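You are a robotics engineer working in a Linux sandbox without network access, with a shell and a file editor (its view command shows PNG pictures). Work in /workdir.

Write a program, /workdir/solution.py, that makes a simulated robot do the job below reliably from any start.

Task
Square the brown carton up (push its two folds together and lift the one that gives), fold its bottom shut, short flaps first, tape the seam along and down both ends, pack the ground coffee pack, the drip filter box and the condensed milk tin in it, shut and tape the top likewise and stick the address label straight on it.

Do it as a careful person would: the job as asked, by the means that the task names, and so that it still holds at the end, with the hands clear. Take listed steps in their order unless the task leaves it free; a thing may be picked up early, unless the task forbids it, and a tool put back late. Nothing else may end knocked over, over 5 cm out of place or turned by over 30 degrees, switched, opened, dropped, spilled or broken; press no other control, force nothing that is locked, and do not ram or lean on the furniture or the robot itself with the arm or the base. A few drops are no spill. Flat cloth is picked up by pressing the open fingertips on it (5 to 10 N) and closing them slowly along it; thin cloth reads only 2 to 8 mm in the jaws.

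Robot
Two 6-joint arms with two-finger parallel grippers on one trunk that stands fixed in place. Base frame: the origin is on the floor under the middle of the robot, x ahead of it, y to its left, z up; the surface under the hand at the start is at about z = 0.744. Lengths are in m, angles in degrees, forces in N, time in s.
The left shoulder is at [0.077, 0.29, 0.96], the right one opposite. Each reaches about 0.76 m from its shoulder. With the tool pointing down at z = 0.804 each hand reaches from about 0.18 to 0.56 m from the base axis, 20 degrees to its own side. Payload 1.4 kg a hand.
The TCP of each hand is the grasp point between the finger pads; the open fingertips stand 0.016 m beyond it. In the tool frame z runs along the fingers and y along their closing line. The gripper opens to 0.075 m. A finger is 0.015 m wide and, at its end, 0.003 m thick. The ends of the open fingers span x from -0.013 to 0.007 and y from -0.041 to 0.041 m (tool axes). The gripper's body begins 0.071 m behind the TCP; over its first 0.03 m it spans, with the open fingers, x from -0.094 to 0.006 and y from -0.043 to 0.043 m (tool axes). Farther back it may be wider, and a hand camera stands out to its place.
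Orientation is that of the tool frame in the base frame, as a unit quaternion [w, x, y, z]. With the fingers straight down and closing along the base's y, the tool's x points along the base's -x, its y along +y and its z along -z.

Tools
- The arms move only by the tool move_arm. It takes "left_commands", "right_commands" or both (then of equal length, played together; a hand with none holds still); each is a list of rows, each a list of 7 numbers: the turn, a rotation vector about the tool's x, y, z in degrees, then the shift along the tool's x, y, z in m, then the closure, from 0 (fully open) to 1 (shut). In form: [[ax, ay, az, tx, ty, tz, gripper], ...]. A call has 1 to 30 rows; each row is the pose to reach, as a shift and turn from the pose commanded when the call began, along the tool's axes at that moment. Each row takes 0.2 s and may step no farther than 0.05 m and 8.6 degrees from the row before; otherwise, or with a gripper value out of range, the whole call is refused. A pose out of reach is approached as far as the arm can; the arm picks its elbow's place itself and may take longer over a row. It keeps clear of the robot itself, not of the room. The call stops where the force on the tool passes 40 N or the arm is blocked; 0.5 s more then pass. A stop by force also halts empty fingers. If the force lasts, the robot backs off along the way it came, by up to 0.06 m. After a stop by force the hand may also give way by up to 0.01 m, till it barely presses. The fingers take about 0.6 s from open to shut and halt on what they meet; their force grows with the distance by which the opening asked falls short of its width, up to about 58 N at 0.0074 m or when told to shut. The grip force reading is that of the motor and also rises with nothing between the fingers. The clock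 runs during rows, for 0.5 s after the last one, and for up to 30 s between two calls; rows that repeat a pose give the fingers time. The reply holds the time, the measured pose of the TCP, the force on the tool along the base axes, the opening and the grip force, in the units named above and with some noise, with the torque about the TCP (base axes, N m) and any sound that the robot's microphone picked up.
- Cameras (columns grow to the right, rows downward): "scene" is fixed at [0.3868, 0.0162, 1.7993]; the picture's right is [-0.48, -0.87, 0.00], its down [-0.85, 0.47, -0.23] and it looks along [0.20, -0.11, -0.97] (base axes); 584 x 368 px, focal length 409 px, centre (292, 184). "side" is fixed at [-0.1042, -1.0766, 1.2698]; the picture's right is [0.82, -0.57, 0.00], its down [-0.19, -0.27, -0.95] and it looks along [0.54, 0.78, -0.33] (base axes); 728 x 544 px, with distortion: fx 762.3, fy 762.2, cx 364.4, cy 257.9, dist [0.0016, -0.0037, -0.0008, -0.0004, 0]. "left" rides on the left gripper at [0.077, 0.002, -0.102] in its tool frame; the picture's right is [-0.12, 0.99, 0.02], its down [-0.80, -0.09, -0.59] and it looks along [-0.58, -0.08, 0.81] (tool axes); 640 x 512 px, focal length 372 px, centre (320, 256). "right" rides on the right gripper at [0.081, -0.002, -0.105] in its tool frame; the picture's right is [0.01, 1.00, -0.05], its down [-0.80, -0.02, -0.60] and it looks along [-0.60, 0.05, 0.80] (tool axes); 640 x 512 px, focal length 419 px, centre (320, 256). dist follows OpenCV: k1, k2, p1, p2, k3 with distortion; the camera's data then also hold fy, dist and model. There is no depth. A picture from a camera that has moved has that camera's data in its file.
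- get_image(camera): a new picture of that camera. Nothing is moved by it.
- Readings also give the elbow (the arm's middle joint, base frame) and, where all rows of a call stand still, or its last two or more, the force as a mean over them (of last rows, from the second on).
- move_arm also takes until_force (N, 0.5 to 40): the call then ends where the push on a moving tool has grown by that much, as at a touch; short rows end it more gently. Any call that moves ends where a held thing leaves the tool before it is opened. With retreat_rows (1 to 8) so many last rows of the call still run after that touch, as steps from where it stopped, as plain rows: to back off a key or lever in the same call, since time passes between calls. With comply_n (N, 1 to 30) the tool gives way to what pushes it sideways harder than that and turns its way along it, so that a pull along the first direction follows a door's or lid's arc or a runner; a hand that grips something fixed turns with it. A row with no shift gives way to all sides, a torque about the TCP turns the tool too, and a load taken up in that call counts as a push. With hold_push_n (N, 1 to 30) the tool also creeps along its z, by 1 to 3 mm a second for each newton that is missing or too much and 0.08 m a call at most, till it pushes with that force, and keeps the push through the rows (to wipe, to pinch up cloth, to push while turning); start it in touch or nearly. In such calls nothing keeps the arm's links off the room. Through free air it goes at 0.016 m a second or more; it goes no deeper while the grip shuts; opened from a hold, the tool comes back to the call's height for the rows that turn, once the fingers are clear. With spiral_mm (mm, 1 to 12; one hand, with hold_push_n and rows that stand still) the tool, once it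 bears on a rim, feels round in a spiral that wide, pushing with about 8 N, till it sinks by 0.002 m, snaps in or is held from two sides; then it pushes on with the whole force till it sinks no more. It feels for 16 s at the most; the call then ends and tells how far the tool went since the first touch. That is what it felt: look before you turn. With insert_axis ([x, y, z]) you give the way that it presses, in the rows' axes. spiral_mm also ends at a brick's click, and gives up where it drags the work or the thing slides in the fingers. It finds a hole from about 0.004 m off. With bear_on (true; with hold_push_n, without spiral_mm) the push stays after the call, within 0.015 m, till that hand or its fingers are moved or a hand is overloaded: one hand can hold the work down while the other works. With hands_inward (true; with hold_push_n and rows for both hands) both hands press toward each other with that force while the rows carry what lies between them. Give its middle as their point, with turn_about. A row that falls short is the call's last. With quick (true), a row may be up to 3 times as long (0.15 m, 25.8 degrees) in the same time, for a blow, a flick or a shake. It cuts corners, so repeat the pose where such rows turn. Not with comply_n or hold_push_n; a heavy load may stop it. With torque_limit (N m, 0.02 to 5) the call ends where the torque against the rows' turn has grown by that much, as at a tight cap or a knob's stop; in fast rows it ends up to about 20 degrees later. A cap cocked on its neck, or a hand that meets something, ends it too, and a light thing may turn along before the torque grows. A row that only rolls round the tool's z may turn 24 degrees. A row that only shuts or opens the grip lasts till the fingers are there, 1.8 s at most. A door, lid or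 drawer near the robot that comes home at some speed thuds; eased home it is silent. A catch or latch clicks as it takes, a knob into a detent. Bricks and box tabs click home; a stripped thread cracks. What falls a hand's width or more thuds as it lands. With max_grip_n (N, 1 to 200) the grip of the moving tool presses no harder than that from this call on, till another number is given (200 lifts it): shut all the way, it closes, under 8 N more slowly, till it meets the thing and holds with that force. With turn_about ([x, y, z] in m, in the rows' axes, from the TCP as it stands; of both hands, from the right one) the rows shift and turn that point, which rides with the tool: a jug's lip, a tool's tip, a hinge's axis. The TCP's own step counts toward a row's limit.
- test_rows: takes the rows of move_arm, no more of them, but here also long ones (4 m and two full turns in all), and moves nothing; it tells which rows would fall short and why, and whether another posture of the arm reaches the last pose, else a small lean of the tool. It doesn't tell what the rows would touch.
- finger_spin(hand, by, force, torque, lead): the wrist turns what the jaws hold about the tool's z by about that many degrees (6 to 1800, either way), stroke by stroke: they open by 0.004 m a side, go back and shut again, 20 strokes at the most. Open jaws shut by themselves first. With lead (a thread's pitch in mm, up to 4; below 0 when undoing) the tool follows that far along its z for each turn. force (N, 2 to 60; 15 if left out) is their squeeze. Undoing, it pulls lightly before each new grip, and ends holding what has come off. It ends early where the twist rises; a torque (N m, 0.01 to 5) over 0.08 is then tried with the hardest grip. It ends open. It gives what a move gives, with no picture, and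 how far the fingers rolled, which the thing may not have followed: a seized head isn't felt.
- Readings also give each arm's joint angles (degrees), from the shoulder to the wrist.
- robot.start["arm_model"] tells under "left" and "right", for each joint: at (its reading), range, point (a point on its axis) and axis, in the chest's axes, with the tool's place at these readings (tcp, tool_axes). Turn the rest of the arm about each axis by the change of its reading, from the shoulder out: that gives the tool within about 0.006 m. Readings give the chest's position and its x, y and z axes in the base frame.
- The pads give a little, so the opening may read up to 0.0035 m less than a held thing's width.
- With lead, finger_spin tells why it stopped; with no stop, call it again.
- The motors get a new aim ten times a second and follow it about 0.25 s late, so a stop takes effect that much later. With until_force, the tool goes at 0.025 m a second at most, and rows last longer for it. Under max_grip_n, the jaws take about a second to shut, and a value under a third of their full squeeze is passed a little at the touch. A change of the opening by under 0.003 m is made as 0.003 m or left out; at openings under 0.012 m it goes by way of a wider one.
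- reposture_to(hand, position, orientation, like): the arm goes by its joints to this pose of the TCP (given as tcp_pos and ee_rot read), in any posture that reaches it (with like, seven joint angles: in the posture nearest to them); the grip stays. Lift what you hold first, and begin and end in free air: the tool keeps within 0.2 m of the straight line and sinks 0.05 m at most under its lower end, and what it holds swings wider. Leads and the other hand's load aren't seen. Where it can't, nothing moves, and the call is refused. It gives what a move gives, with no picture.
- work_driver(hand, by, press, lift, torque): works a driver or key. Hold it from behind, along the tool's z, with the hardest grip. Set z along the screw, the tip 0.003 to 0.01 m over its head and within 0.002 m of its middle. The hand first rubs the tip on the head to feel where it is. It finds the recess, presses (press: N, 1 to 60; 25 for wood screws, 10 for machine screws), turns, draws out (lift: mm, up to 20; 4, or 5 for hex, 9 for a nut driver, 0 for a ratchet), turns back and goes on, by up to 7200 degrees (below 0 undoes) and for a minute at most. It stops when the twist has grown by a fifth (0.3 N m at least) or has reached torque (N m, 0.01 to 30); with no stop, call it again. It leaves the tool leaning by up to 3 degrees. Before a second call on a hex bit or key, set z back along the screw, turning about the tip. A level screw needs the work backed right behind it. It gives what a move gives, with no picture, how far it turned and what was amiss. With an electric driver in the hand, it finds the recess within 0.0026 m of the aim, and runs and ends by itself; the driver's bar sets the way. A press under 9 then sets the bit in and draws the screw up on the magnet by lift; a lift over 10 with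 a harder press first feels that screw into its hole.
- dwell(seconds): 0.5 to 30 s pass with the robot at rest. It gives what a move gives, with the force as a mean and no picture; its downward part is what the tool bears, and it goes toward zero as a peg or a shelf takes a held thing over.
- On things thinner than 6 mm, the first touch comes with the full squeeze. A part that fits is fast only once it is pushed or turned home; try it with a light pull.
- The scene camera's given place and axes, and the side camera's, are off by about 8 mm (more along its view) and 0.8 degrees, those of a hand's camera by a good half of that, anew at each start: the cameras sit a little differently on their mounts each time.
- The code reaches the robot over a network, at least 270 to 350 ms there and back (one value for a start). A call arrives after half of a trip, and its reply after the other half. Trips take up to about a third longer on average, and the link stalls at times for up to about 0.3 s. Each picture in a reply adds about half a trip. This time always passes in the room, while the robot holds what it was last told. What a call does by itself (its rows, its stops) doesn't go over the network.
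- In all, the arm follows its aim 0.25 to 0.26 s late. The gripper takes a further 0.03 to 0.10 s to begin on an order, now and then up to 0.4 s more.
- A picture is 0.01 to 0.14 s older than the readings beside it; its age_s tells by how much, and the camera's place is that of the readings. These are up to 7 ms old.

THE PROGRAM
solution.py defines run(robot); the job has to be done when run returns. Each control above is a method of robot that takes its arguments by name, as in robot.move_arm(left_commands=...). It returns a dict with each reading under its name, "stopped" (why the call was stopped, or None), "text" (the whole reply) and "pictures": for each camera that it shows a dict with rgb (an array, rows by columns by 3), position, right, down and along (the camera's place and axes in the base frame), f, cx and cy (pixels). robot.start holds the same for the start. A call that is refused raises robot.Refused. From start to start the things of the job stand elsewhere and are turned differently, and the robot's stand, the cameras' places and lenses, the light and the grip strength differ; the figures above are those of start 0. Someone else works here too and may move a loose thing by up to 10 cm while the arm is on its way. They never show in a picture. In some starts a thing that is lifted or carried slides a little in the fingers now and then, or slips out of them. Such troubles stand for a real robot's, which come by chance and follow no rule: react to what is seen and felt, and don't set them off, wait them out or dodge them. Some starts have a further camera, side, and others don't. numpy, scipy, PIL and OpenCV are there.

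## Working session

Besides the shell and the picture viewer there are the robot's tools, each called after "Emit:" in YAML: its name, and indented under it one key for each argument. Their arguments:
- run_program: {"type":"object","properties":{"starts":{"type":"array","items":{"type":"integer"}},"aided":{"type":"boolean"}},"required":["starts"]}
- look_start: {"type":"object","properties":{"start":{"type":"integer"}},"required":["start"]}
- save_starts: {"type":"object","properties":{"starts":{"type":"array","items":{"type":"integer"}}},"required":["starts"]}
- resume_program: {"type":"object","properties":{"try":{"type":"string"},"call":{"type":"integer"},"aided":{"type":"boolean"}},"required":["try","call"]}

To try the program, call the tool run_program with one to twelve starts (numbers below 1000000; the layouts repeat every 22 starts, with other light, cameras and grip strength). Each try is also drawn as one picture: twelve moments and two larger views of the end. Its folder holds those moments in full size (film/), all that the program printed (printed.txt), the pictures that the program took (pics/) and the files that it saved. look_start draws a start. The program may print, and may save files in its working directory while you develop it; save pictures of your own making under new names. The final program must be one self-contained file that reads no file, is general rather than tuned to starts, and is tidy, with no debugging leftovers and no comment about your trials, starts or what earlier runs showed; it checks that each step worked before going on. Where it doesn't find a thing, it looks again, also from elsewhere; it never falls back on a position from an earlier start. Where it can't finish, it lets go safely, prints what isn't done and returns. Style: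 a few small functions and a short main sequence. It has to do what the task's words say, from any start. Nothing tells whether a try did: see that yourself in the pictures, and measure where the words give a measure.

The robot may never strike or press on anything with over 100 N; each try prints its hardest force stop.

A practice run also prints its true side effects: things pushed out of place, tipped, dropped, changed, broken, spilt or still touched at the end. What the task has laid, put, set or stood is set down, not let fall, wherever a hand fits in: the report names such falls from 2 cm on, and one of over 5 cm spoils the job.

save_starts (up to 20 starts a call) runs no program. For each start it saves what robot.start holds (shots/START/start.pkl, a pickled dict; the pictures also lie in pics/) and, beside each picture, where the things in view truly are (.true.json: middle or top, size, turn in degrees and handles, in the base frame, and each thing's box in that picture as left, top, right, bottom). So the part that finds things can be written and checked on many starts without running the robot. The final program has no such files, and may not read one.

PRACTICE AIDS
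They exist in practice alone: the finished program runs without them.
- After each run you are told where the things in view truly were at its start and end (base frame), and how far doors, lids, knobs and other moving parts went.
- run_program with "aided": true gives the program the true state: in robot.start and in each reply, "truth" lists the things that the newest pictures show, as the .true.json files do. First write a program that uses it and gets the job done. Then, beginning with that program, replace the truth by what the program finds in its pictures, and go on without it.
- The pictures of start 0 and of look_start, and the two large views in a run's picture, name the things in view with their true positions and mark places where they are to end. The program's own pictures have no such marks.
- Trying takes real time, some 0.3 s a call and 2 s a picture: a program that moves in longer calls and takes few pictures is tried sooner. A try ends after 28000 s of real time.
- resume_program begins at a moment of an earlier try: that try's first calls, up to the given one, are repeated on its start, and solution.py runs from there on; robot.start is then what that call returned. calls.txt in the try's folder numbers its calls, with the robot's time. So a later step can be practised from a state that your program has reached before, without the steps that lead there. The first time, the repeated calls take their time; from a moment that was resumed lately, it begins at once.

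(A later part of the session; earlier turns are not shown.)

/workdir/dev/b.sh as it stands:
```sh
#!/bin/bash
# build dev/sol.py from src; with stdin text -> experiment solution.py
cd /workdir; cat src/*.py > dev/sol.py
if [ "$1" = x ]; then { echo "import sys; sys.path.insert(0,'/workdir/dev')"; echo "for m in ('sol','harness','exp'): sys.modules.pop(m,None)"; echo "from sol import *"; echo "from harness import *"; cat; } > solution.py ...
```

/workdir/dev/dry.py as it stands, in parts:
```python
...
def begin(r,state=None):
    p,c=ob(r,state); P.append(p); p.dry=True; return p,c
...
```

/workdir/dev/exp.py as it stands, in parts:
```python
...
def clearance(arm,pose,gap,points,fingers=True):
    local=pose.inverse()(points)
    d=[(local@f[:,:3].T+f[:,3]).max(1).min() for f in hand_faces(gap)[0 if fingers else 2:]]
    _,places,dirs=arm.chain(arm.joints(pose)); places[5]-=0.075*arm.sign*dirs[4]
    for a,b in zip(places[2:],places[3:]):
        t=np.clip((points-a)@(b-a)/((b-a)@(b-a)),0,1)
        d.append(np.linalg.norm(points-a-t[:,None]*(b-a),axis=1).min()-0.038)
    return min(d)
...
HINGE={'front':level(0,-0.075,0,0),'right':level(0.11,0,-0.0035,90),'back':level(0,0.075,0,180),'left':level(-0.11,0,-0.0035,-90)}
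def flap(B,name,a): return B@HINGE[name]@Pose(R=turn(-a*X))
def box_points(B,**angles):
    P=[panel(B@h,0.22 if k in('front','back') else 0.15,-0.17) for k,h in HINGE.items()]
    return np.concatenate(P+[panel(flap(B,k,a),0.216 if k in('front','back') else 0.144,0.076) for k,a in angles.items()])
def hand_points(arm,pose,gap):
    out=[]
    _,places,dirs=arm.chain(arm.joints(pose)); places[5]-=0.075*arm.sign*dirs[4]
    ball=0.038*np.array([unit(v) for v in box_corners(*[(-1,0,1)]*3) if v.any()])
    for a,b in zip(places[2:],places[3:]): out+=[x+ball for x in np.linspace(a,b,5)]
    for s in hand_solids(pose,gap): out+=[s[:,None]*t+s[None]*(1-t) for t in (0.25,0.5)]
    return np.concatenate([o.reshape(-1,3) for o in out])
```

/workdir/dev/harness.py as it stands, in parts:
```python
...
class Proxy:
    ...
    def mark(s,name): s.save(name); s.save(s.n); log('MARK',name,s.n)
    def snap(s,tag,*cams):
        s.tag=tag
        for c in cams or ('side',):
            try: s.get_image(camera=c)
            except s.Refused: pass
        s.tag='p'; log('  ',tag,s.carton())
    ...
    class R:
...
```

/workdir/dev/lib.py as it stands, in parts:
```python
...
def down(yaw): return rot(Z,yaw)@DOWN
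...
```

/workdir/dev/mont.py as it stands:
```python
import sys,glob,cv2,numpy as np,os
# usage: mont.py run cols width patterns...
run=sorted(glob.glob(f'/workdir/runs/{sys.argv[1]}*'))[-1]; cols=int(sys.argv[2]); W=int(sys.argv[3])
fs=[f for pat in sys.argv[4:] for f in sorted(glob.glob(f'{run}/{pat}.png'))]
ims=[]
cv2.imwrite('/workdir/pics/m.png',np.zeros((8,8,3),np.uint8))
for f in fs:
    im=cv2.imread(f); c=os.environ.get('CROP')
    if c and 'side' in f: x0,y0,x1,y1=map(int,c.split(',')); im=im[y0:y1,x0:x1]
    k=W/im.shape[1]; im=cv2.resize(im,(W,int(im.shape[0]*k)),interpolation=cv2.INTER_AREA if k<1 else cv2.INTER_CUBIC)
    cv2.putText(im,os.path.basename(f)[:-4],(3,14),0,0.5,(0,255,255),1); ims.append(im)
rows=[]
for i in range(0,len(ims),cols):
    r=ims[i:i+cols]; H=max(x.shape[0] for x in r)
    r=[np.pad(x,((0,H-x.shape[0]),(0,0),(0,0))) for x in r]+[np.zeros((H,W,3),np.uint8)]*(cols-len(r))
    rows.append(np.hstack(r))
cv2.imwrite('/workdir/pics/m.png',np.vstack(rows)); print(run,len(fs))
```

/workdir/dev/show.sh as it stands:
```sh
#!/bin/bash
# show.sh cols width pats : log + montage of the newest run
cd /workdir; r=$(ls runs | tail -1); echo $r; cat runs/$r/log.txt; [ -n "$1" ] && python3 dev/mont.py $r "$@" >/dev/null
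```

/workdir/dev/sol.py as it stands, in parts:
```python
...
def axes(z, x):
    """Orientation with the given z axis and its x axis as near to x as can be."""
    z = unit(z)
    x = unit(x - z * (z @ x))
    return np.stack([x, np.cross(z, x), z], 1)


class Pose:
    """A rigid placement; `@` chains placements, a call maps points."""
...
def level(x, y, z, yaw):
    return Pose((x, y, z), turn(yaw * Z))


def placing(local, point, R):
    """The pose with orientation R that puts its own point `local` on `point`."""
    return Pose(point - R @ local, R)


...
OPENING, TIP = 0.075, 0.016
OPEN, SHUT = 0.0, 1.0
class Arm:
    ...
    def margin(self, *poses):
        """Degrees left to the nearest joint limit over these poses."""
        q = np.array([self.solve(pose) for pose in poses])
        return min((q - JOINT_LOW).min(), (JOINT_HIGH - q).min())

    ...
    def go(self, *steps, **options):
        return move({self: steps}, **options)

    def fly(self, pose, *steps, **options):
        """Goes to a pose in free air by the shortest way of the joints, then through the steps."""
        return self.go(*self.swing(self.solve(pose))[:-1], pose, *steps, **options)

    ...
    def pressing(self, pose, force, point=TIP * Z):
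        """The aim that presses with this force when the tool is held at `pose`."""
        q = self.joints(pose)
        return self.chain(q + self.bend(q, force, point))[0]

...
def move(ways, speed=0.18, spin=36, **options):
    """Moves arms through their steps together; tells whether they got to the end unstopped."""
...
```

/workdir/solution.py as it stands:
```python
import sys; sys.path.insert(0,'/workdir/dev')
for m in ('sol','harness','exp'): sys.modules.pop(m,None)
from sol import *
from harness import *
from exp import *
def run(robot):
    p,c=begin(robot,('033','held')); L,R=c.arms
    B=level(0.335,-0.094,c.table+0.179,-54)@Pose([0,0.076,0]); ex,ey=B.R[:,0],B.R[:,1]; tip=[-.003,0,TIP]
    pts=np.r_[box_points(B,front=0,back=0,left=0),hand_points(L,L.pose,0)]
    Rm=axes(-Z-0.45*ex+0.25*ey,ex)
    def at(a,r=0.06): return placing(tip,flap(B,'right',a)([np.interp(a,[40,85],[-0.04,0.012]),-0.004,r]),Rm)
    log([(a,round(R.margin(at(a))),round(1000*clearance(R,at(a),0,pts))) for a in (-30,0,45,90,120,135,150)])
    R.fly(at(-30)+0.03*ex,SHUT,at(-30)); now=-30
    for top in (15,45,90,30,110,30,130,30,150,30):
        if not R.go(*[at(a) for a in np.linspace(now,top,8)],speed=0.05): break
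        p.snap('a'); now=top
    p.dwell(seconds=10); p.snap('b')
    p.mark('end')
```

View /workdir/pics/all_ortho.png

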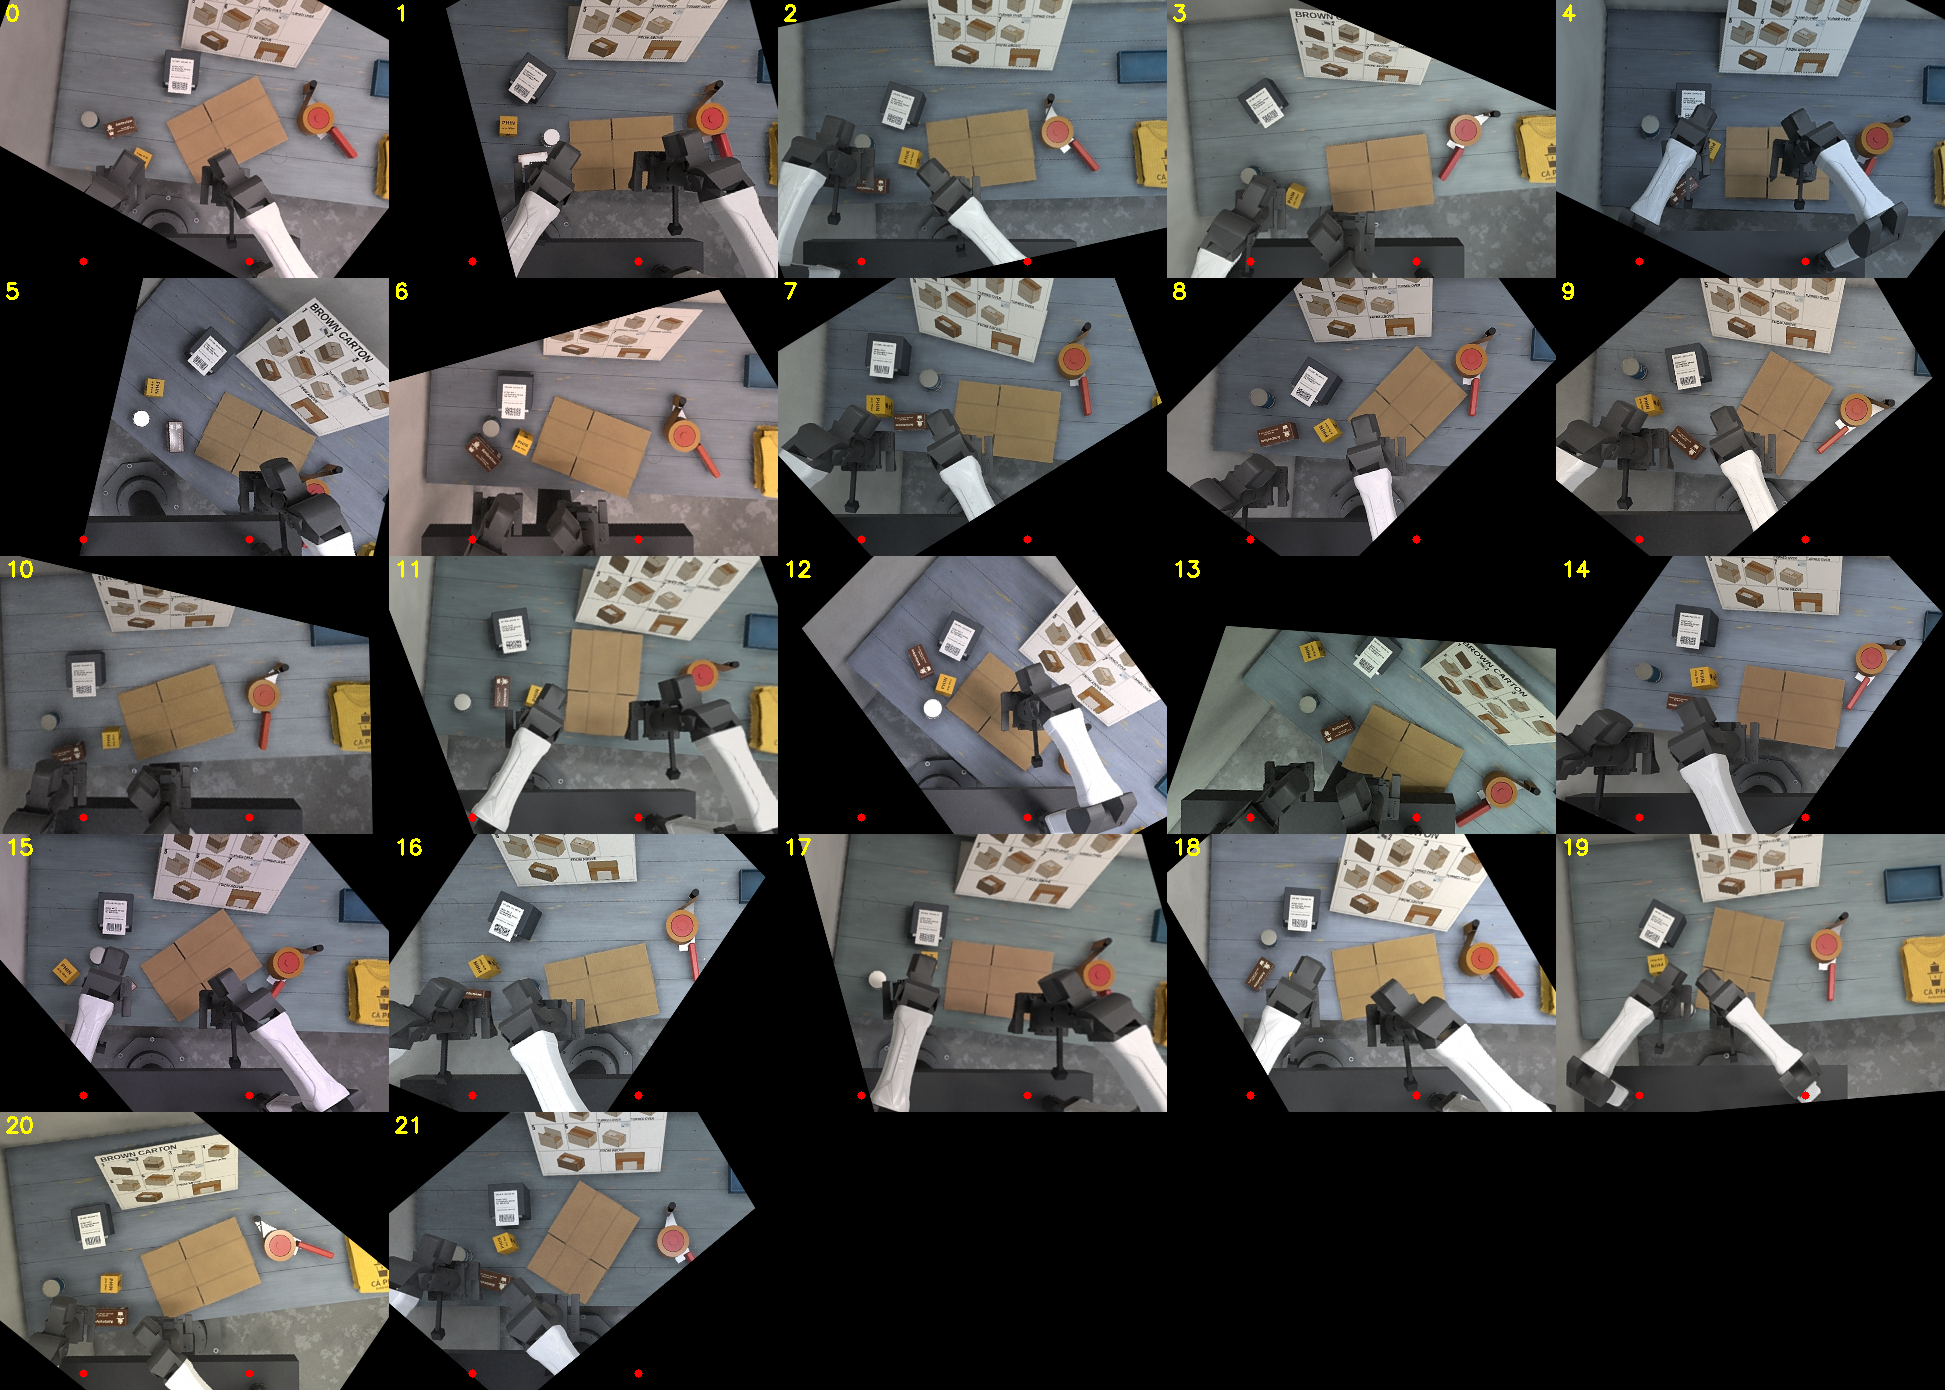

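```bash
cd /workdir; dev/b.sh x <<'E'
from exp import *
def run(robot):
    p,c=begin(robot,('035','end')); L,R=c.arms
    B=level(0.336,-0.092,c.table+0.179,-55)@Pose([0.004,0.076,0]); ex,ey=B.R[:,0],B.R[:,1]; tip=[-.003,0,TIP]
    Rr=axes(-Z-0.3*ex+0.45*ey,-ex)
    stop=lambda o,z:placing(tip,B([0.122+o,0,z]),axes(-Z-0.45*ex+0.25*ey,ex))
    R.go(stop(0.02,0.03),stop(0.02,-0.015),stop(0.0,-0.015),speed=0.08)
    L.go(0.7,0.7,L.aim@Pose([0,0,-0.06]))
    Rm=axes(-Z+0.45*ex,ex)
    at=lambda a,r=0.06:placing(tip,flap(B,'left',a)([0,-0.006,r]),Rm)
    L.fly(at(-35)+0.05*Z,SHUT,at(-35))
    L.go(*[at(a) for a in np.linspace(-30,95,8)],speed=0.05); p.snap('a'); p.mark('left90')
    L.go(*[at(a) for a in np.linspace(95,135,4)],speed=0.05); p.snap('a')
    L.go(at(90),at(90)+0.1*Z); p.snap('a'); p.mark('shorts')
    # left pinches the back flap, right pushes the front one
    hold=Pose(B([-.05,0.075,.052]),axes(-Z+.6*ex,ex))
    L.go(0.4,hold@Pose([0,0,-0.06]),hold,speed=0.1); L.go(SHUT,SHUT,max_grip_n=40)
    Rm=axes(-Z+0.6*ey,ey)
    at=lambda a,r=0.06:placing(tip,flap(B,'front',a)([0.02,-0.008,r]),axes(-Z+0.6*ey,ex))
    R.go(stop(0.03,0.0),stop(0.04,0.1)); R.fly(at(-35)+0.05*Z,at(-35))
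    for top in (15,35,55):
        R.go(at(top-10),at(top),speed=0.04); p.snap('b')
    p.mark('end')
E
python3 dev/dry.py
```

```text
LIMIT call 138 right rows [3 7] of 10 joint [5]
LIMIT call 140 left rows [18 29] of 30 joint [5]
LIMIT call 141 left rows [ 0 14] of 15 joint [5]
LIMIT call 143 left rows [0 6] of 7 joint [5]
LIMIT call 145 left rows [0 4] of 5 joint [5]
LIMIT call 147 left rows [0 8] of 9 joint [5]
LIMIT call 148 left rows [0 1] of 2 joint [5]
LIMIT call 149 right rows [0 3] of 4 joint [3 5]
LIMIT call 150 right rows [0 0] of 11 joint [3 5]
dry ok 156
```

```bash
cd /workdir; sed -i 's/Rm=axes(-Z+0.45\*ex,ex)/Rm=axes(-Z+0.45*ex,-ex)/; s/axes(-Z+.6\*ex,ex))/axes(-Z+.6*ex,-ex))/; s/axes(-Z-0.45\*ex+0.25\*ey,ex))/axes(-Z-0.45*ex+0.45*ey,-ey))/; s/axes(-Z+0.6\*ey,ex))/axes(-Z+0.6*ey,-ey))/' solution.py; python3 dev/dry.py
```

```text
LIMIT call 149 right rows [2 2] of 4 joint [3]
LIMIT call 150 right rows [0 0] of 12 joint [3]
dry ok 156
```

Emit:
resume_program:
  try: "035_start3"
  call: 137
  aided: true

```text
start 3: the program ran to its end; ended at 323 s after 19 calls; force stops 1, the hardest at 50 N; side effects: parcel phin broken; parcel back bottom is still touched; parcel front bottom is still touched; picture: runs/036_start3/film.png
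truly, at the start (base frame, m): brown carton middle [0.365, -0.091, 0.751], turned -83.0 degrees; ground coffee pack middle [0.311, 0.262, 0.77], turned -73.0 degrees; brown carton inside top [0.32, -0.096, 0.827], turned -83.0 degrees; drip filter box middle [0.309, 0.133, 0.784], turned -24.0 degrees; condensed milk tin middle [0.382, 0.287, 0.777], turned -39.0 degrees; address label middle [0.615, 0.224, 0.824], turned -56.0 degrees; brown carton left bottom flap middle [0.276, -0.066, 0.757], turned to 0.0 degrees (shut 90.0, open 0.0); brown carton front bottom flap middle [0.276, -0.102, 0.751], turned to 0.0 degrees (shut 90.0, open 0.0); brown carton left wall middle [0.36, -0.056, 0.757], turned to 2.0 degrees (shut 90.0, open 0.0); brown carton left top flap middle [0.445, -0.046, 0.757], turned to 0.0 degrees (shut 90.0, open 0.0); brown carton back bottom flap middle [0.295, -0.251, 0.76], turned to 0.0 degrees (shut 90.0, open 0.0); brown carton front top flap middle [0.453, -0.08, 0.751], turned to 0.0 degrees (shut 90.0, open 0.0); brown carton back wall middle [0.383, -0.24, 0.76], turned to 178.0 degrees (shut 90.0, open 0.0); brown carton right bottom flap middle [0.303, -0.285, 0.753], turned to -0.0 degrees (shut 90.0, open 0.0); brown carton right wall middle [0.387, -0.275, 0.753], turned to 2.0 degrees (shut 90.0, open 0.0); brown carton back top flap middle [0.471, -0.229, 0.76], turned to 0.0 degrees (shut 90.0, open 0.0)
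truly, at the end (base frame, m): brown carton middle [0.371, -0.089, 0.872], turned -51.0 degrees; ground coffee pack middle [0.311, 0.262, 0.77], turned -73.0 degrees; brown carton inside top [0.43, -0.041, 0.918], turned -51.0 degrees; drip filter box middle [0.487, 0.308, 0.784], turned 1.0 degrees; condensed milk tin middle [0.382, 0.287, 0.777], turned -39.0 degrees; address label middle [0.615, 0.224, 0.824], turned -56.0 degrees; brown carton front bottom flap middle [0.37, -0.089, 0.961], turned to 2.4 degrees (shut 90.0, open 0.0); brown carton back bottom flap middle [0.49, 0.001, 0.964], turned to 2.9 degrees (shut 90.0, open 0.0); brown carton left bottom flap middle [0.365, 0.037, 0.958], turned to 11.5 degrees (shut 90.0, open 0.0); brown carton back wall middle [0.493, 0.004, 0.876], turned to 91.9 degrees (shut 90.0, open 0.0); brown carton right bottom flap middle [0.479, -0.101, 0.931], turned to 74.2 degrees (shut 90.0, open 0.0); brown carton left wall middle [0.362, 0.045, 0.874], turned to 88.0 degrees (shut 90.0, open 0.0); brown carton right wall middle [0.502, -0.129, 0.873], turned to 88.0 degrees (shut 90.0, open 0.0); brown carton front top flap middle [0.361, -0.096, 0.785], turned to -21.6 degrees (shut 90.0, open 0.0); brown carton back top flap middle [0.494, 0.005, 0.787], turned to 1.5 degrees (shut 90.0, open 0.0); brown carton left top flap middle [0.363, 0.046, 0.789], turned to 0.0 degrees (shut 90.0, open 0.0)
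truly, parts that move: brown carton left bottom flap turns from 90 (shut) to 0 (open) degrees: 0 at the start, 0 to 27.4 on the way, 11.5 at the end; brown carton front bottom flap turns from 90 (shut) to 0 (open) degrees: 0 at the start, -3.2 to 2.4 on the way, 2.4 at the end; brown carton left wall turns from 90 (shut) to 0 (open) degrees: 2 at the start, 2 to 98.1 on the way, 88 at the end; brown carton left top flap turns from 90 (shut) to 0 (open) degrees: 0 at the start, 0 to 0 on the way, 0 at the end; brown carton back bottom flap turns from 90 (shut) to 0 (open) degrees: 0 at the start, -0.4 to 2.9 on the way, 2.9 at the end; brown carton front top flap turns from 90 (shut) to 0 (open) degrees: 0 at the start, -21.6 to 1.3 on the way, -21.6 at the end; brown carton back wall turns from 90 (shut) to 0 (open) degrees: 178 at the start, 81.9 to 178 on the way, 91.9 at the end; brown carton right bottom flap turns from 90 (shut) to 0 (open) degrees: -0 at the start, -0 to 134.7 on the way, 74.2 at the end
```

```bash
cd /workdir; CROP=130,40,620,450 dev/show.sh 3 420 '*_side'
```

```text
036_start3
#138 r 465,-161,920 d=-1,0,-2/1 F=6,1,0 g=0
#139 l 297,-29,1025 d=4,-4,0/1 F=0,0,-2 g=23
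#140 l 306,84,977 d=-3,5,-4/2 F=2,-4,1 g=0
#141 l 343,28,933 d=-22,30,-8/9 F=-5,8,8 g=0 | r 477,-169,918  F=6,-4,1 g=0
   a [347,-111,875 yaw -52 tilt 90] lbf=27 lw=87 rbf=74
MARK left90 142
#143 l 340,30,925 d=-19,22,25/7 F=-4,5,14 g=0 stopped in row 7 (left hand): the force on the tool passed its limit at 50 N (the readings
   a [347,-111,875 yaw -52 tilt 90] lbf=27 lw=87 rbf=74
#145 l 369,-2,1037 d=2,1,-4/1 F=-3,4,-1 g=0
   a [342,-102,903 yaw -52 tilt 89] lbf=13 lw=87 rbf=74
MARK shorts 146
#147 l 431,34,973 d=-2,1,-4/2 F=0,1,2 g=45
#148 l 434,32,972 d=1,-1,-4/1 F=-1,0,0 g=3
#149 r 542,-192,1007 d=12,-4,0/4 F=-5,-1,-1 g=0
#150 r 311,-148,967 d=3,-7,-13/3 F=1,1,1 g=0
#151 r 349,-125,982 d=1,-12,-14/4 F=-5,-5,-2 g=0
   b [350,-103,877 yaw -53 tilt 90] bbf=3 btf=1 fbf=2 lbf=11 lw=88 rbf=74
#153 l 446,42,973  F=5,6,0 g=3 | r 361,-118,979 d=-4,-17,-11/5 F=-10,-8,11 g=0
   b [362,-95,875 yaw -52 tilt 90] bbf=3 btf=1 fbf=2 ftf=-11 lbf=11 lw=88 rbf=74
#155 l 451,47,972  F=8,10,0 g=3 | r 368,-113,970 d=-9,-22,-7/6 F=-17,-11,25 g=0
   b [371,-89,872 yaw -51 tilt 88] bbf=3 btf=2 fbf=2 ftf=-22 lbf=12 lw=88 rbf=74
MARK end 156
```

View /workdir/pics/m.png

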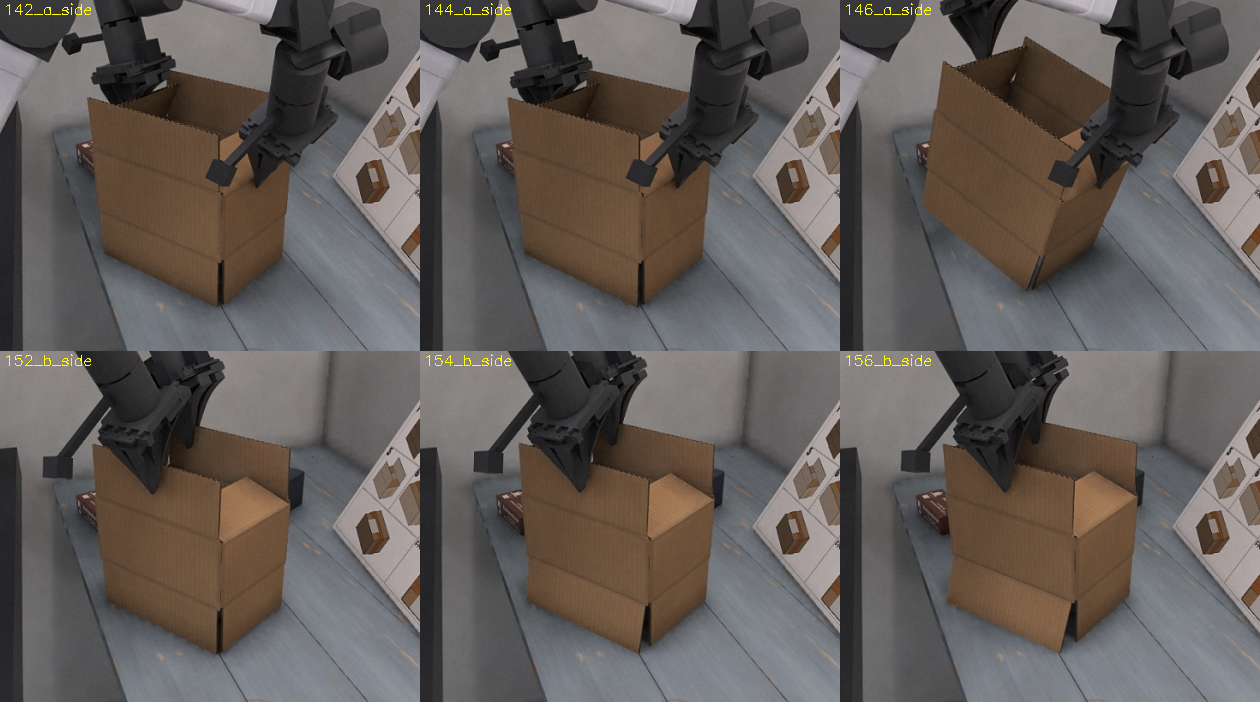

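```bash
cd /workdir
dev/b.sh x <<'E'
from exp import *
def run(robot):
    p,c=begin(robot,('035','end')); L,R=c.arms
    B=level(0.336,-0.092,c.table+0.179,-55)@Pose([0.004,0.076,0]); ex,ey=B.R[:,0],B.R[:,1]; tip=[-.003,0,TIP]
    on=lambda name,u,i,z,Rm:placing(tip,(B@HINGE[name])([u,i,z]),Rm)
    Rr=axes(-Z-0.45*ex+0.35*ey,-ey)
    R.go(on('right',0.01,0.015,0.05,Rr),on('right',0.01,0.012,0.004,Rr),R.pressing(on('right',0.01,0.012,0.002,Rr),-12*Z),speed=0.06); p.snap('a')
    L.go(0.7,0.7,L.aim@Pose([0,0,-0.06]))
    Rl=axes(-Z+0.45*ex,-ex); at=lambda i,z:on('left',0,i,z,Rl)
    L.fly(at(-0.04,0.11),SHUT,at(-0.04,0.055))
    L.go(at(0.055,0.052),speed=0.05); p.snap('a')
    L.go(at(0.06,0.0),speed=0.05); p.snap('a'); p.mark('left90')
    L.go(at(0.055,-0.045),speed=0.05); p.snap('a')
    L.go(at(0.06,0.11)); p.snap('a'); p.mark('shorts')
    hold=Pose(B([-.05,0.075,.052]),axes(-Z+.6*ex,-ex))
    L.go(0.4,hold@Pose([0,0,-0.06]),hold,speed=0.1); L.go(SHUT,SHUT,max_grip_n=40)
    at=lambda i,z:on('front',0.04,i,z,axes(-Z+0.6*ey,-ey))
    R.go(on('right',0.01,0.0,0.09,Rr)); R.fly(at(-0.04,0.1),at(-0.04,0.055))
    for i in (0.015,0.035,0.06):
        R.go(at(i,0.052),speed=0.04); p.snap('b')
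    p.mark('end')
E
python3 dev/dry.py
```

```text
LIMIT call 153 right rows [0 0] of 10 joint [3]
dry ok 159
```

Emit:
resume_program:
  try: "035_start3"
  call: 137
  aided: true

```text
start 3: the program ran to its end; ended at 324 s after 22 calls; force stops 0; side effects: parcel phin broken; parcel front bottom is still touched; picture: runs/037_start3/film.png
truly, at the start (base frame, m): brown carton middle [0.365, -0.091, 0.751], turned -83.0 degrees; ground coffee pack middle [0.311, 0.262, 0.77], turned -73.0 degrees; brown carton inside top [0.32, -0.096, 0.827], turned -83.0 degrees; drip filter box middle [0.309, 0.133, 0.784], turned -24.0 degrees; condensed milk tin middle [0.382, 0.287, 0.777], turned -39.0 degrees; address label middle [0.615, 0.224, 0.824], turned -56.0 degrees; brown carton left bottom flap middle [0.276, -0.066, 0.757], turned to 0.0 degrees (shut 90.0, open 0.0); brown carton front bottom flap middle [0.276, -0.102, 0.751], turned to 0.0 degrees (shut 90.0, open 0.0); brown carton left wall middle [0.36, -0.056, 0.757], turned to 2.0 degrees (shut 90.0, open 0.0); brown carton left top flap middle [0.445, -0.046, 0.757], turned to 0.0 degrees (shut 90.0, open 0.0); brown carton back bottom flap middle [0.295, -0.251, 0.76], turned to 0.0 degrees (shut 90.0, open 0.0); brown carton front top flap middle [0.453, -0.08, 0.751], turned to 0.0 degrees (shut 90.0, open 0.0); brown carton back wall middle [0.383, -0.24, 0.76], turned to 178.0 degrees (shut 90.0, open 0.0); brown carton right bottom flap middle [0.303, -0.285, 0.753], turned to -0.0 degrees (shut 90.0, open 0.0); brown carton right wall middle [0.387, -0.275, 0.753], turned to 2.0 degrees (shut 90.0, open 0.0); brown carton back top flap middle [0.471, -0.229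, 0.76], turned to 0.0 degrees (shut 90.0, open 0.0)
truly, at the end (base frame, m): brown carton middle [0.437, -0.14, 0.875], turned -64.0 degrees; ground coffee pack middle [0.311, 0.262, 0.77], turned -73.0 degrees; brown carton inside top [0.506, -0.106, 0.92], turned -64.0 degrees; drip filter box middle [0.487, 0.308, 0.784], turned 1.0 degrees; condensed milk tin middle [0.382, 0.287, 0.777], turned -39.0 degrees; address label middle [0.615, 0.224, 0.824], turned -56.0 degrees; brown carton front bottom flap middle [0.438, -0.139, 0.964], turned to 1.2 degrees (shut 90.0, open 0.0); brown carton left bottom flap middle [0.461, -0.015, 0.96], turned to 10.6 degrees (shut 90.0, open 0.0); brown carton left wall middle [0.458, -0.008, 0.875], turned to 87.2 degrees (shut 90.0, open 0.0); brown carton right bottom flap middle [0.542, -0.175, 0.932], turned to 74.3 degrees (shut 90.0, open 0.0); brown carton back bottom flap middle [0.578, -0.078, 0.964], turned to -0.5 degrees (shut 90.0, open 0.0); brown carton left top flap middle [0.458, -0.008, 0.79], turned to 0.0 degrees (shut 90.0, open 0.0); brown carton front top flap middle [0.437, -0.14, 0.787], turned to -0.3 degrees (shut 90.0, open 0.0); brown carton back wall middle [0.578, -0.078, 0.875], turned to 92.8 degrees (shut 90.0, open 0.0); brown carton right wall middle [0.557, -0.209, 0.875], turned to 87.2 degrees (shut 90.0, open 0.0); brown carton right top flap middle [0.557, -0.209, 0.79], turned to -0.0 degrees (shut 90.0, open 0.0)
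truly, parts that move: brown carton left bottom flap turns from 90 (shut) to 0 (open) degrees: 0 at the start, 0 to 27.8 on the way, 10.6 at the end; brown carton front bottom flap turns from 90 (shut) to 0 (open) degrees: 0 at the start, -0.5 to 1.2 on the way, 1.2 at the end; brown carton left wall turns from 90 (shut) to 0 (open) degrees: 2 at the start, 2 to 87.4 on the way, 87.2 at the end; brown carton left top flap turns from 90 (shut) to 0 (open) degrees: 0 at the start, 0 to 0 on the way, 0 at the end; brown carton back bottom flap turns from 90 (shut) to 0 (open) degrees: 0 at the start, -0.5 to 0 on the way, -0.5 at the end; brown carton front top flap turns from 90 (shut) to 0 (open) degrees: 0 at the start, -0.7 to 0 on the way, -0.3 at the end; brown carton back wall turns from 90 (shut) to 0 (open) degrees: 178 at the start, 92.6 to 178 on the way, 92.8 at the end; brown carton right bottom flap turns from 90 (shut) to 0 (open) degrees: -0 at the start, -0 to 112.6 on the way, 74.3 at the end
```

```bash
cd /workdir; CROP=130,40,620,450 dev/show.sh 4 330 '*_side'
```

```text
037_start3
#138 r 456,-137,926 d=-6,9,7/4 F=-6,0,4 g=0
   a [335,-91,876 yaw -55 tilt 90] lw=87 rbf=111
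#140 l 298,-29,1025 d=5,-4,1/1 F=0,0,-1 g=23
#141 l 305,84,987 d=-3,5,-3/2 F=2,-3,1 g=0
#142 l 361,5,986 d=-3,4,0/1 F=-4,6,0 g=0
   a [355,-123,885 yaw -54 tilt 90] lbf=11 lw=87 rbf=110
#144 l 364,0,937 d=-2,3,2/1 F=-1,2,5 g=0
   a [372,-146,875 yaw -53 tilt 90] lbf=14 lw=87 rbf=101
MARK left90 145
#146 l 365,0,898 d=1,-1,10/1 F=-4,5,18 g=0
   a [375,-151,875 yaw -52 tilt 90] lbf=28 lw=87 rbf=100
#148 l 371,-8,1048 d=5,-4,6/2 F=-3,4,-2 g=0
   a [394,-175,875 yaw -52 tilt 90] lbf=11 lw=87 rbf=74
MARK shorts 149
#150 l 431,36,977 d=-2,4,0/1 F=-1,0,1 g=45
#151 l 433,33,976 d=0,1,0/0 F=-4,3,-1 g=0
#152 r 502,-139,1015 d=3,-2,1/1 F=-6,-1,-2 g=0
#153 r 314,-159,990 d=-7,-3,-2/2 F=4,1,1 g=0
#154 r 362,-126,987 d=-4,-1,-1/1 F=-3,-3,-1 g=0
   b [406,-165,875 yaw -56 tilt 90] lbf=11 lw=87 rbf=74
#156 r 379,-113,987 d=-3,1,-1/1 F=-3,-2,-2 g=0
   b [419,-153,875 yaw -60 tilt 90] fbf=1 lbf=11 lw=87 rbf=74
#158 r 402,-99,988 d=-1,1,0/1 F=-4,-3,-2 g=0
   b [437,-140,875 yaw -64 tilt 90] fbf=1 lbf=11 lw=87 rbf=74
MARK end 159
```

View /workdir/pics/m.png

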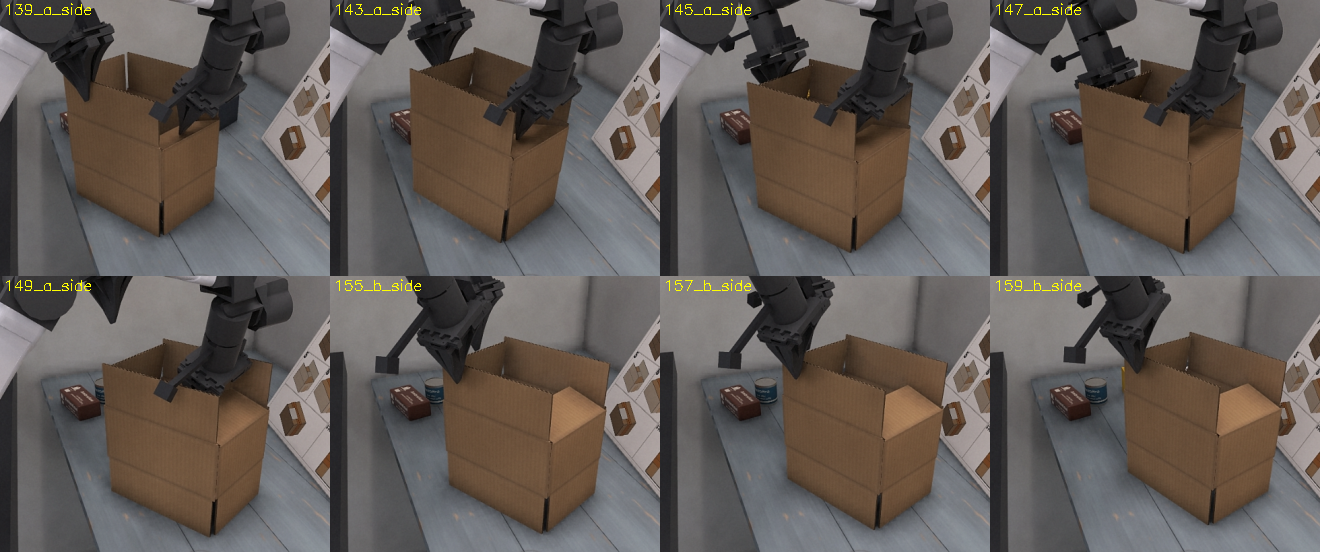

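```bash
cd /workdir; python3 - <<'E'
s=open('solution.py').read()
a=s.index("    R.go(on('right',0.01,0.015"); b=s.index("    L.go(0.7")
s=s[:a]+"    R.go(on('right',0.0,-0.03,0.04,Rr),on('right',0.0,-0.03,-0.02,Rr),on('right',0.0,-0.003,-0.02,Rr),speed=0.06)\n"+s[b:]
s=s.replace("at(0.055,0.052)","at(0.062,0.052)").replace("R.go(on('right',0.01,0.0,0.09,Rr))","R.go(on('right',0,-0.03,0,Rr),on('right',0.0,-0.03,0.09,Rr))")
open('solution.py','w').write(s)
E
python3 dev/dry.py
```

```text
LIMIT call 151 right rows [2 3] of 4 joint [2 3]
LIMIT call 152 right rows [0 0] of 12 joint [3]
dry ok 158
```

Emit:
resume_program:
  try: "035_start3"
  call: 137
  aided: true

```text
start 3: the program ran to its end; ended at 325 s after 21 calls; force stops 0; side effects: parcel phin broken; parcel back bottom is still touched; parcel front bottom is still touched; picture: runs/038_start3/film.png
truly, at the start (base frame, m): brown carton middle [0.365, -0.091, 0.751], turned -83.0 degrees; ground coffee pack middle [0.311, 0.262, 0.77], turned -73.0 degrees; brown carton inside top [0.32, -0.096, 0.827], turned -83.0 degrees; drip filter box middle [0.309, 0.133, 0.784], turned -24.0 degrees; condensed milk tin middle [0.382, 0.287, 0.777], turned -39.0 degrees; address label middle [0.615, 0.224, 0.824], turned -56.0 degrees; brown carton left bottom flap middle [0.276, -0.066, 0.757], turned to 0.0 degrees (shut 90.0, open 0.0); brown carton front bottom flap middle [0.276, -0.102, 0.751], turned to 0.0 degrees (shut 90.0, open 0.0); brown carton left wall middle [0.36, -0.056, 0.757], turned to 2.0 degrees (shut 90.0, open 0.0); brown carton left top flap middle [0.445, -0.046, 0.757], turned to 0.0 degrees (shut 90.0, open 0.0); brown carton back bottom flap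 middle [0.295, -0.251, 0.76], turned to 0.0 degrees (shut 90.0, open 0.0); brown carton front top flap middle [0.453, -0.08, 0.751], turned to 0.0 degrees (shut 90.0, open 0.0); brown carton back wall middle [0.383, -0.24, 0.76], turned to 178.0 degrees (shut 90.0, open 0.0); brown carton right bottom flap middle [0.303, -0.285, 0.753], turned to -0.0 degrees (shut 90.0, open 0.0); brown carton right wall middle [0.387, -0.275, 0.753], turned to 2.0 degrees (shut 90.0, open 0.0); brown carton back top flap middle [0.471, -0.229, 0.76], turned to 0.0 degrees (shut 90.0, open 0.0)
truly, at the end (base frame, m): brown carton middle [0.341, -0.056, 0.875], turned -51.0 degrees; ground coffee pack middle [0.311, 0.262, 0.77], turned -73.0 degrees; brown carton inside top [0.401, -0.008, 0.92], turned -51.0 degrees; drip filter box middle [0.487, 0.308, 0.784], turned 1.0 degrees; condensed milk tin middle [0.382, 0.287, 0.777], turned -39.0 degrees; address label middle [0.615, 0.224, 0.824], turned -56.0 degrees; brown carton back bottom flap middle [0.458, 0.039, 0.965], turned to 4.8 degrees (shut 90.0, open 0.0); brown carton front bottom flap middle [0.344, -0.054, 0.964], turned to 5.3 degrees (shut 90.0, open 0.0); brown carton left bottom flap middle [0.35, 0.054, 0.944], turned to 57.5 degrees (shut 90.0, open 0.0); brown carton right bottom flap middle [0.448, -0.066, 0.932], turned to 74.3 degrees (shut 90.0, open 0.0); brown carton back wall middle [0.46, 0.042, 0.876], turned to 90.0 degrees (shut 90.0, open 0.0); brown carton right wall middle [0.471, -0.094, 0.874], turned to 90.0 degrees (shut 90.0, open 0.0); brown carton front top flap middle [0.335, -0.06, 0.787], turned to -11.2 degrees (shut 90.0, open 0.0); brown carton right top flap middle [0.471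, -0.093, 0.79], turned to -0.0 degrees (shut 90.0, open 0.0); label feeder middle [0.636, 0.239, 0.786], turned -56.0 degrees; leaflet middle [0.808, -0.112, 0.882], turned -94.0 degrees
truly, parts that move: brown carton left bottom flap turns from 90 (shut) to 0 (open) degrees: 0 at the start, 0 to 104.4 on the way, 57.5 at the end; brown carton front bottom flap turns from 90 (shut) to 0 (open) degrees: 0 at the start, -0.7 to 5.6 on the way, 5.3 at the end; brown carton left wall turns from 90 (shut) to 0 (open) degrees: 2 at the start, 2 to 90.3 on the way, 90 at the end; brown carton left top flap turns from 90 (shut) to 0 (open) degrees: 0 at the start, 0 to 0 on the way, 0 at the end; brown carton back bottom flap turns from 90 (shut) to 0 (open) degrees: 0 at the start, -0.4 to 4.8 on the way, 4.8 at the end; brown carton front top flap turns from 90 (shut) to 0 (open) degrees: 0 at the start, -11.2 to 0.2 on the way, -11.2 at the end; brown carton back wall turns from 90 (shut) to 0 (open) degrees: 178 at the start, 89.7 to 178 on the way, 90 at the end; brown carton right bottom flap turns from 90 (shut) to 0 (open) degrees: -0 at the start, -0 to 74.4 on the way, 74.3 at the end
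```

```bash
cd /workdir; CROP=130,40,620,450 dev/show.sh 4 330 '*_side'
```

```text
038_start3
#138 r 464,-155,911 d=1,-1,-2/1 F=6,-1,-1 g=0
#139 l 298,-29,1025 d=5,-4,0/1 F=0,0,-2 g=23
#140 l 305,84,987 d=-4,5,-3/2 F=3,-3,1 g=0
#141 l 355,14,983 d=-12,18,-6/5 F=-6,8,-1 g=0 | r 472,-164,909  F=7,-5,2 g=0
   a [342,-102,885 yaw -53 tilt 90] lbf=30 lw=87 rbf=74
#143 l 359,5,937 d=-7,8,1/3 F=-2,2,13 g=0 | r 472,-162,909  F=8,-3,0 g=0
   a [342,-103,875 yaw -52 tilt 90] lbf=80 lw=87 rbf=74
MARK left90 144
#145 l 365,-1,893 d=1,-1,4/0 F=0,-1,2 g=0
   a [313,-64,875 yaw -54 tilt 90] lbf=104 lw=87 rbf=74
#147 l 372,-8,1049 d=5,-5,6/2 F=-3,3,-2 g=0
   a [313,-64,875 yaw -54 tilt 90] lbf=57 lw=87 rbf=74
MARK shorts 148
#149 l 431,36,977 d=-2,4,0/1 F=-1,0,1 g=45
#150 l 434,34,976 d=1,1,0/0 F=3,-1,2 g=3
#151 r 540,-169,1002 d=4,-1,2/1 F=-1,0,-1 g=0
#152 r 315,-159,989 d=-6,-3,-2/2 F=2,2,1 g=0
#153 r 361,-132,988 d=-4,-7,-1/2 F=-4,-5,3 g=0
   b [323,-63,876 yaw -53 tilt 90] bbf=3 btf=3 fbf=4 lbf=57 lw=89 rbf=74
#155 r 373,-127,987 d=-8,-14,-1/4 F=-7,-9,8 g=0
   b [333,-60,876 yaw -53 tilt 90] bbf=4 btf=5 fbf=6 ftf=-4 lbf=57 lw=90 rbf=74
#157 l 448,48,977  F=7,7,0 g=3 | r 383,-122,987 d=-19,-23,-2/7 F=-11,-12,15 g=0
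   b [341,-56,875 yaw -51 tilt 90] bbf=5 btf=8 fbf=5 ftf=-11 lbf=58 lw=90 rbf=74
MARK end 158
```

View /workdir/pics/m.png

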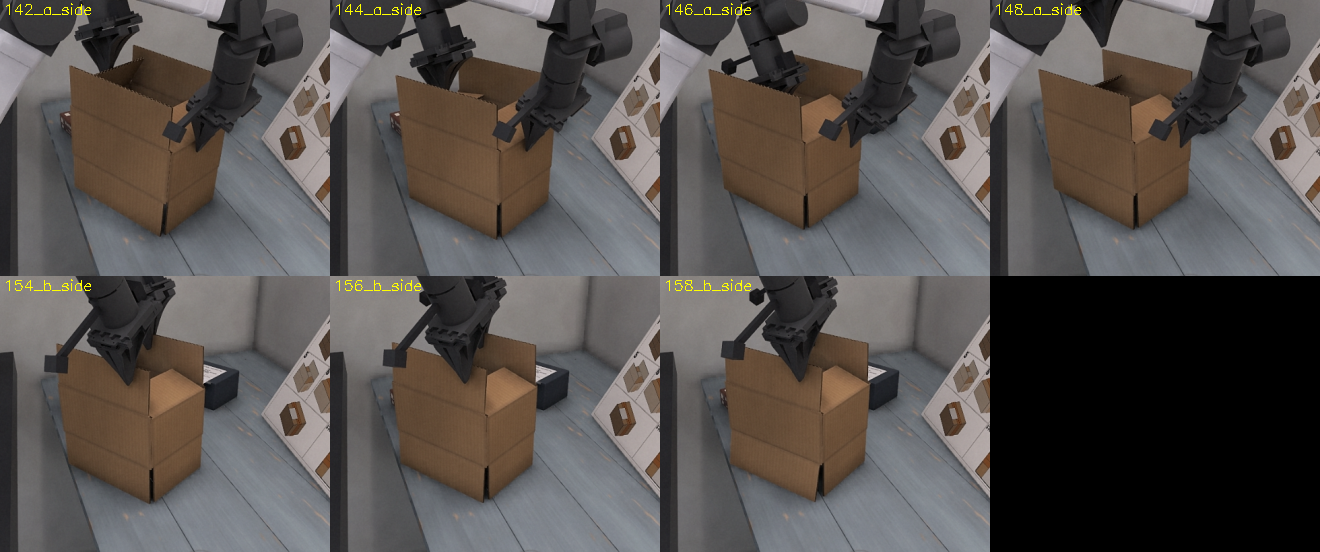

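```bash
cd /workdir
dev/b.sh x <<'E'
from exp import *
def run(robot):
    p,c=begin(robot,('035','end')); L,R=c.arms
    B=level(0.336,-0.092,c.table+0.179,-55)@Pose([0.004,0.076,0]); ex,ey=B.R[:,0],B.R[:,1]; tip=[-.003,0,TIP]
    on=lambda name,u,i,z,Rm:placing(tip,(B@HINGE[name])([u,i,z]),Rm)
    Rr=axes(-Z-0.45*ex+0.35*ey,-ey)
    R.go(on('right',0.0,-0.03,0.04,Rr),on('right',0.0,-0.03,-0.012,Rr),on('right',0.0,-0.003,-0.012,Rr),speed=0.06)
    L.go(0.7,0.7,L.aim@Pose([0,0,-0.06]))
    Rl=axes(-Z+1.1*ex,-ex); at=lambda i,z:on('left',0,i,z,Rl)
    L.fly(at(-0.04,0.11),SHUT,at(-0.04,0.06),at(-0.015,0.06))
    move({L:[at(0.062,0.058),at(0.065,0.03),at(0.035,0.003)],R:[on('right',0.0,0.007,-0.012,Rr)]*2+[on('right',0.0,-0.005,-0.012,Rr)]},speed=0.05); p.snap('a')
    Rb=axes(-Z-0.55*ex+0.4*ey,-ey); s=np.sign(Rb[:,1]@-ex)
    both=placing([-0.003,s*0.04,TIP],B([-0.05,-0.015,-0.003]),Rb)
    log(clearance(R,both,0.075,hand_points(L,L.pose,0)),clearance(R,both,0.075,box_points(B,front=0,back=0)))
    R.go(on('right',0,-0.03,0,Rr),on('right',0.0,-0.02,0.07,Rr),OPEN,both+0.1*Z+0.03*ex); R.go(both+0.02*Z,both,speed=0.05); p.snap('b'); p.mark('both')
    def hold(a,out=0): return flap(B,'back',a)@Pose([0.093,0,0.058],axes([-1,0,-0.45],-Z))@Pose([0,0,-out])
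    log([round(L.margin(hold(a))) for a in (0,40,75)],[round(clearance(R,both,0.075,hand_points(L,hold(a),0)),3) for a in (0,40)])
    L.go(at(-0.03,0.06),0.4,hold(0,0.06)); p.snap('c'); L.go(hold(0),speed=0.08); L.go(SHUT,SHUT,max_grip_n=200)
    roll=lambda a,b:[hold(x) for x in np.linspace(a,b,6)]
    L.go(*roll(0,42),speed=0.05); p.snap('d')
    R.go(both@Pose([0,0,-0.1]),speed=0.08); R.go(SHUT,on('right',0.0,-0.02,0.07,Rr))
    L.go(*roll(42,80),speed=0.05); p.snap('d'); L.go(*roll(80,40),speed=0.05)
    at=lambda i,z:on('front',0.0,i,z,axes(-Z+0.7*ey,-ey))
    R.fly(at(-0.04,0.1),at(-0.04,0.058)); p.mark('back')
    R.go(at(0.062,0.056),speed=0.05); p.snap('e'); R.go(at(0.068,0.03),at(0.05,0.003),speed=0.05); p.snap('e')
    R.go(at(0.0,0.09)); L.go(0.7,0.7,hold(40,0.07)); p.snap('f')
    p.mark('end')
E
python3 dev/dry.py; grep -v '^#\|^  ' /tmp/dry/log.txt
```

```text
LIMIT call 143 right rows [2 3] of 8 joint [3]
LIMIT call 153 right rows [4 4] of 5 joint [3]
LIMIT call 154 left rows [10 10] of 11 joint [3]
LIMIT call 156 left rows [0 0] of 11 joint [3]
dry ok 164
0.019501413614181534 -0.012006234054784376
MARK both 145
[39, 26, 6] [np.float64(0.05), np.float64(0.036)]
MARK back 157
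MARK end 164
```

```bash
cd /workdir; sed -i 's/B(\[-0.05,-0.015,-0.003\])/B([-0.05,-0.003,-0.003])/' solution.py; python3 dev/dry.py >/dev/null; grep -v '^#\|^  ' /tmp/dry/log.txt
```

```text
0.01828542336998247 -0.015396615958191959
MARK both 145
[39, 26, 6] [np.float64(0.05), np.float64(0.035)]
MARK back 157
MARK end 164
```

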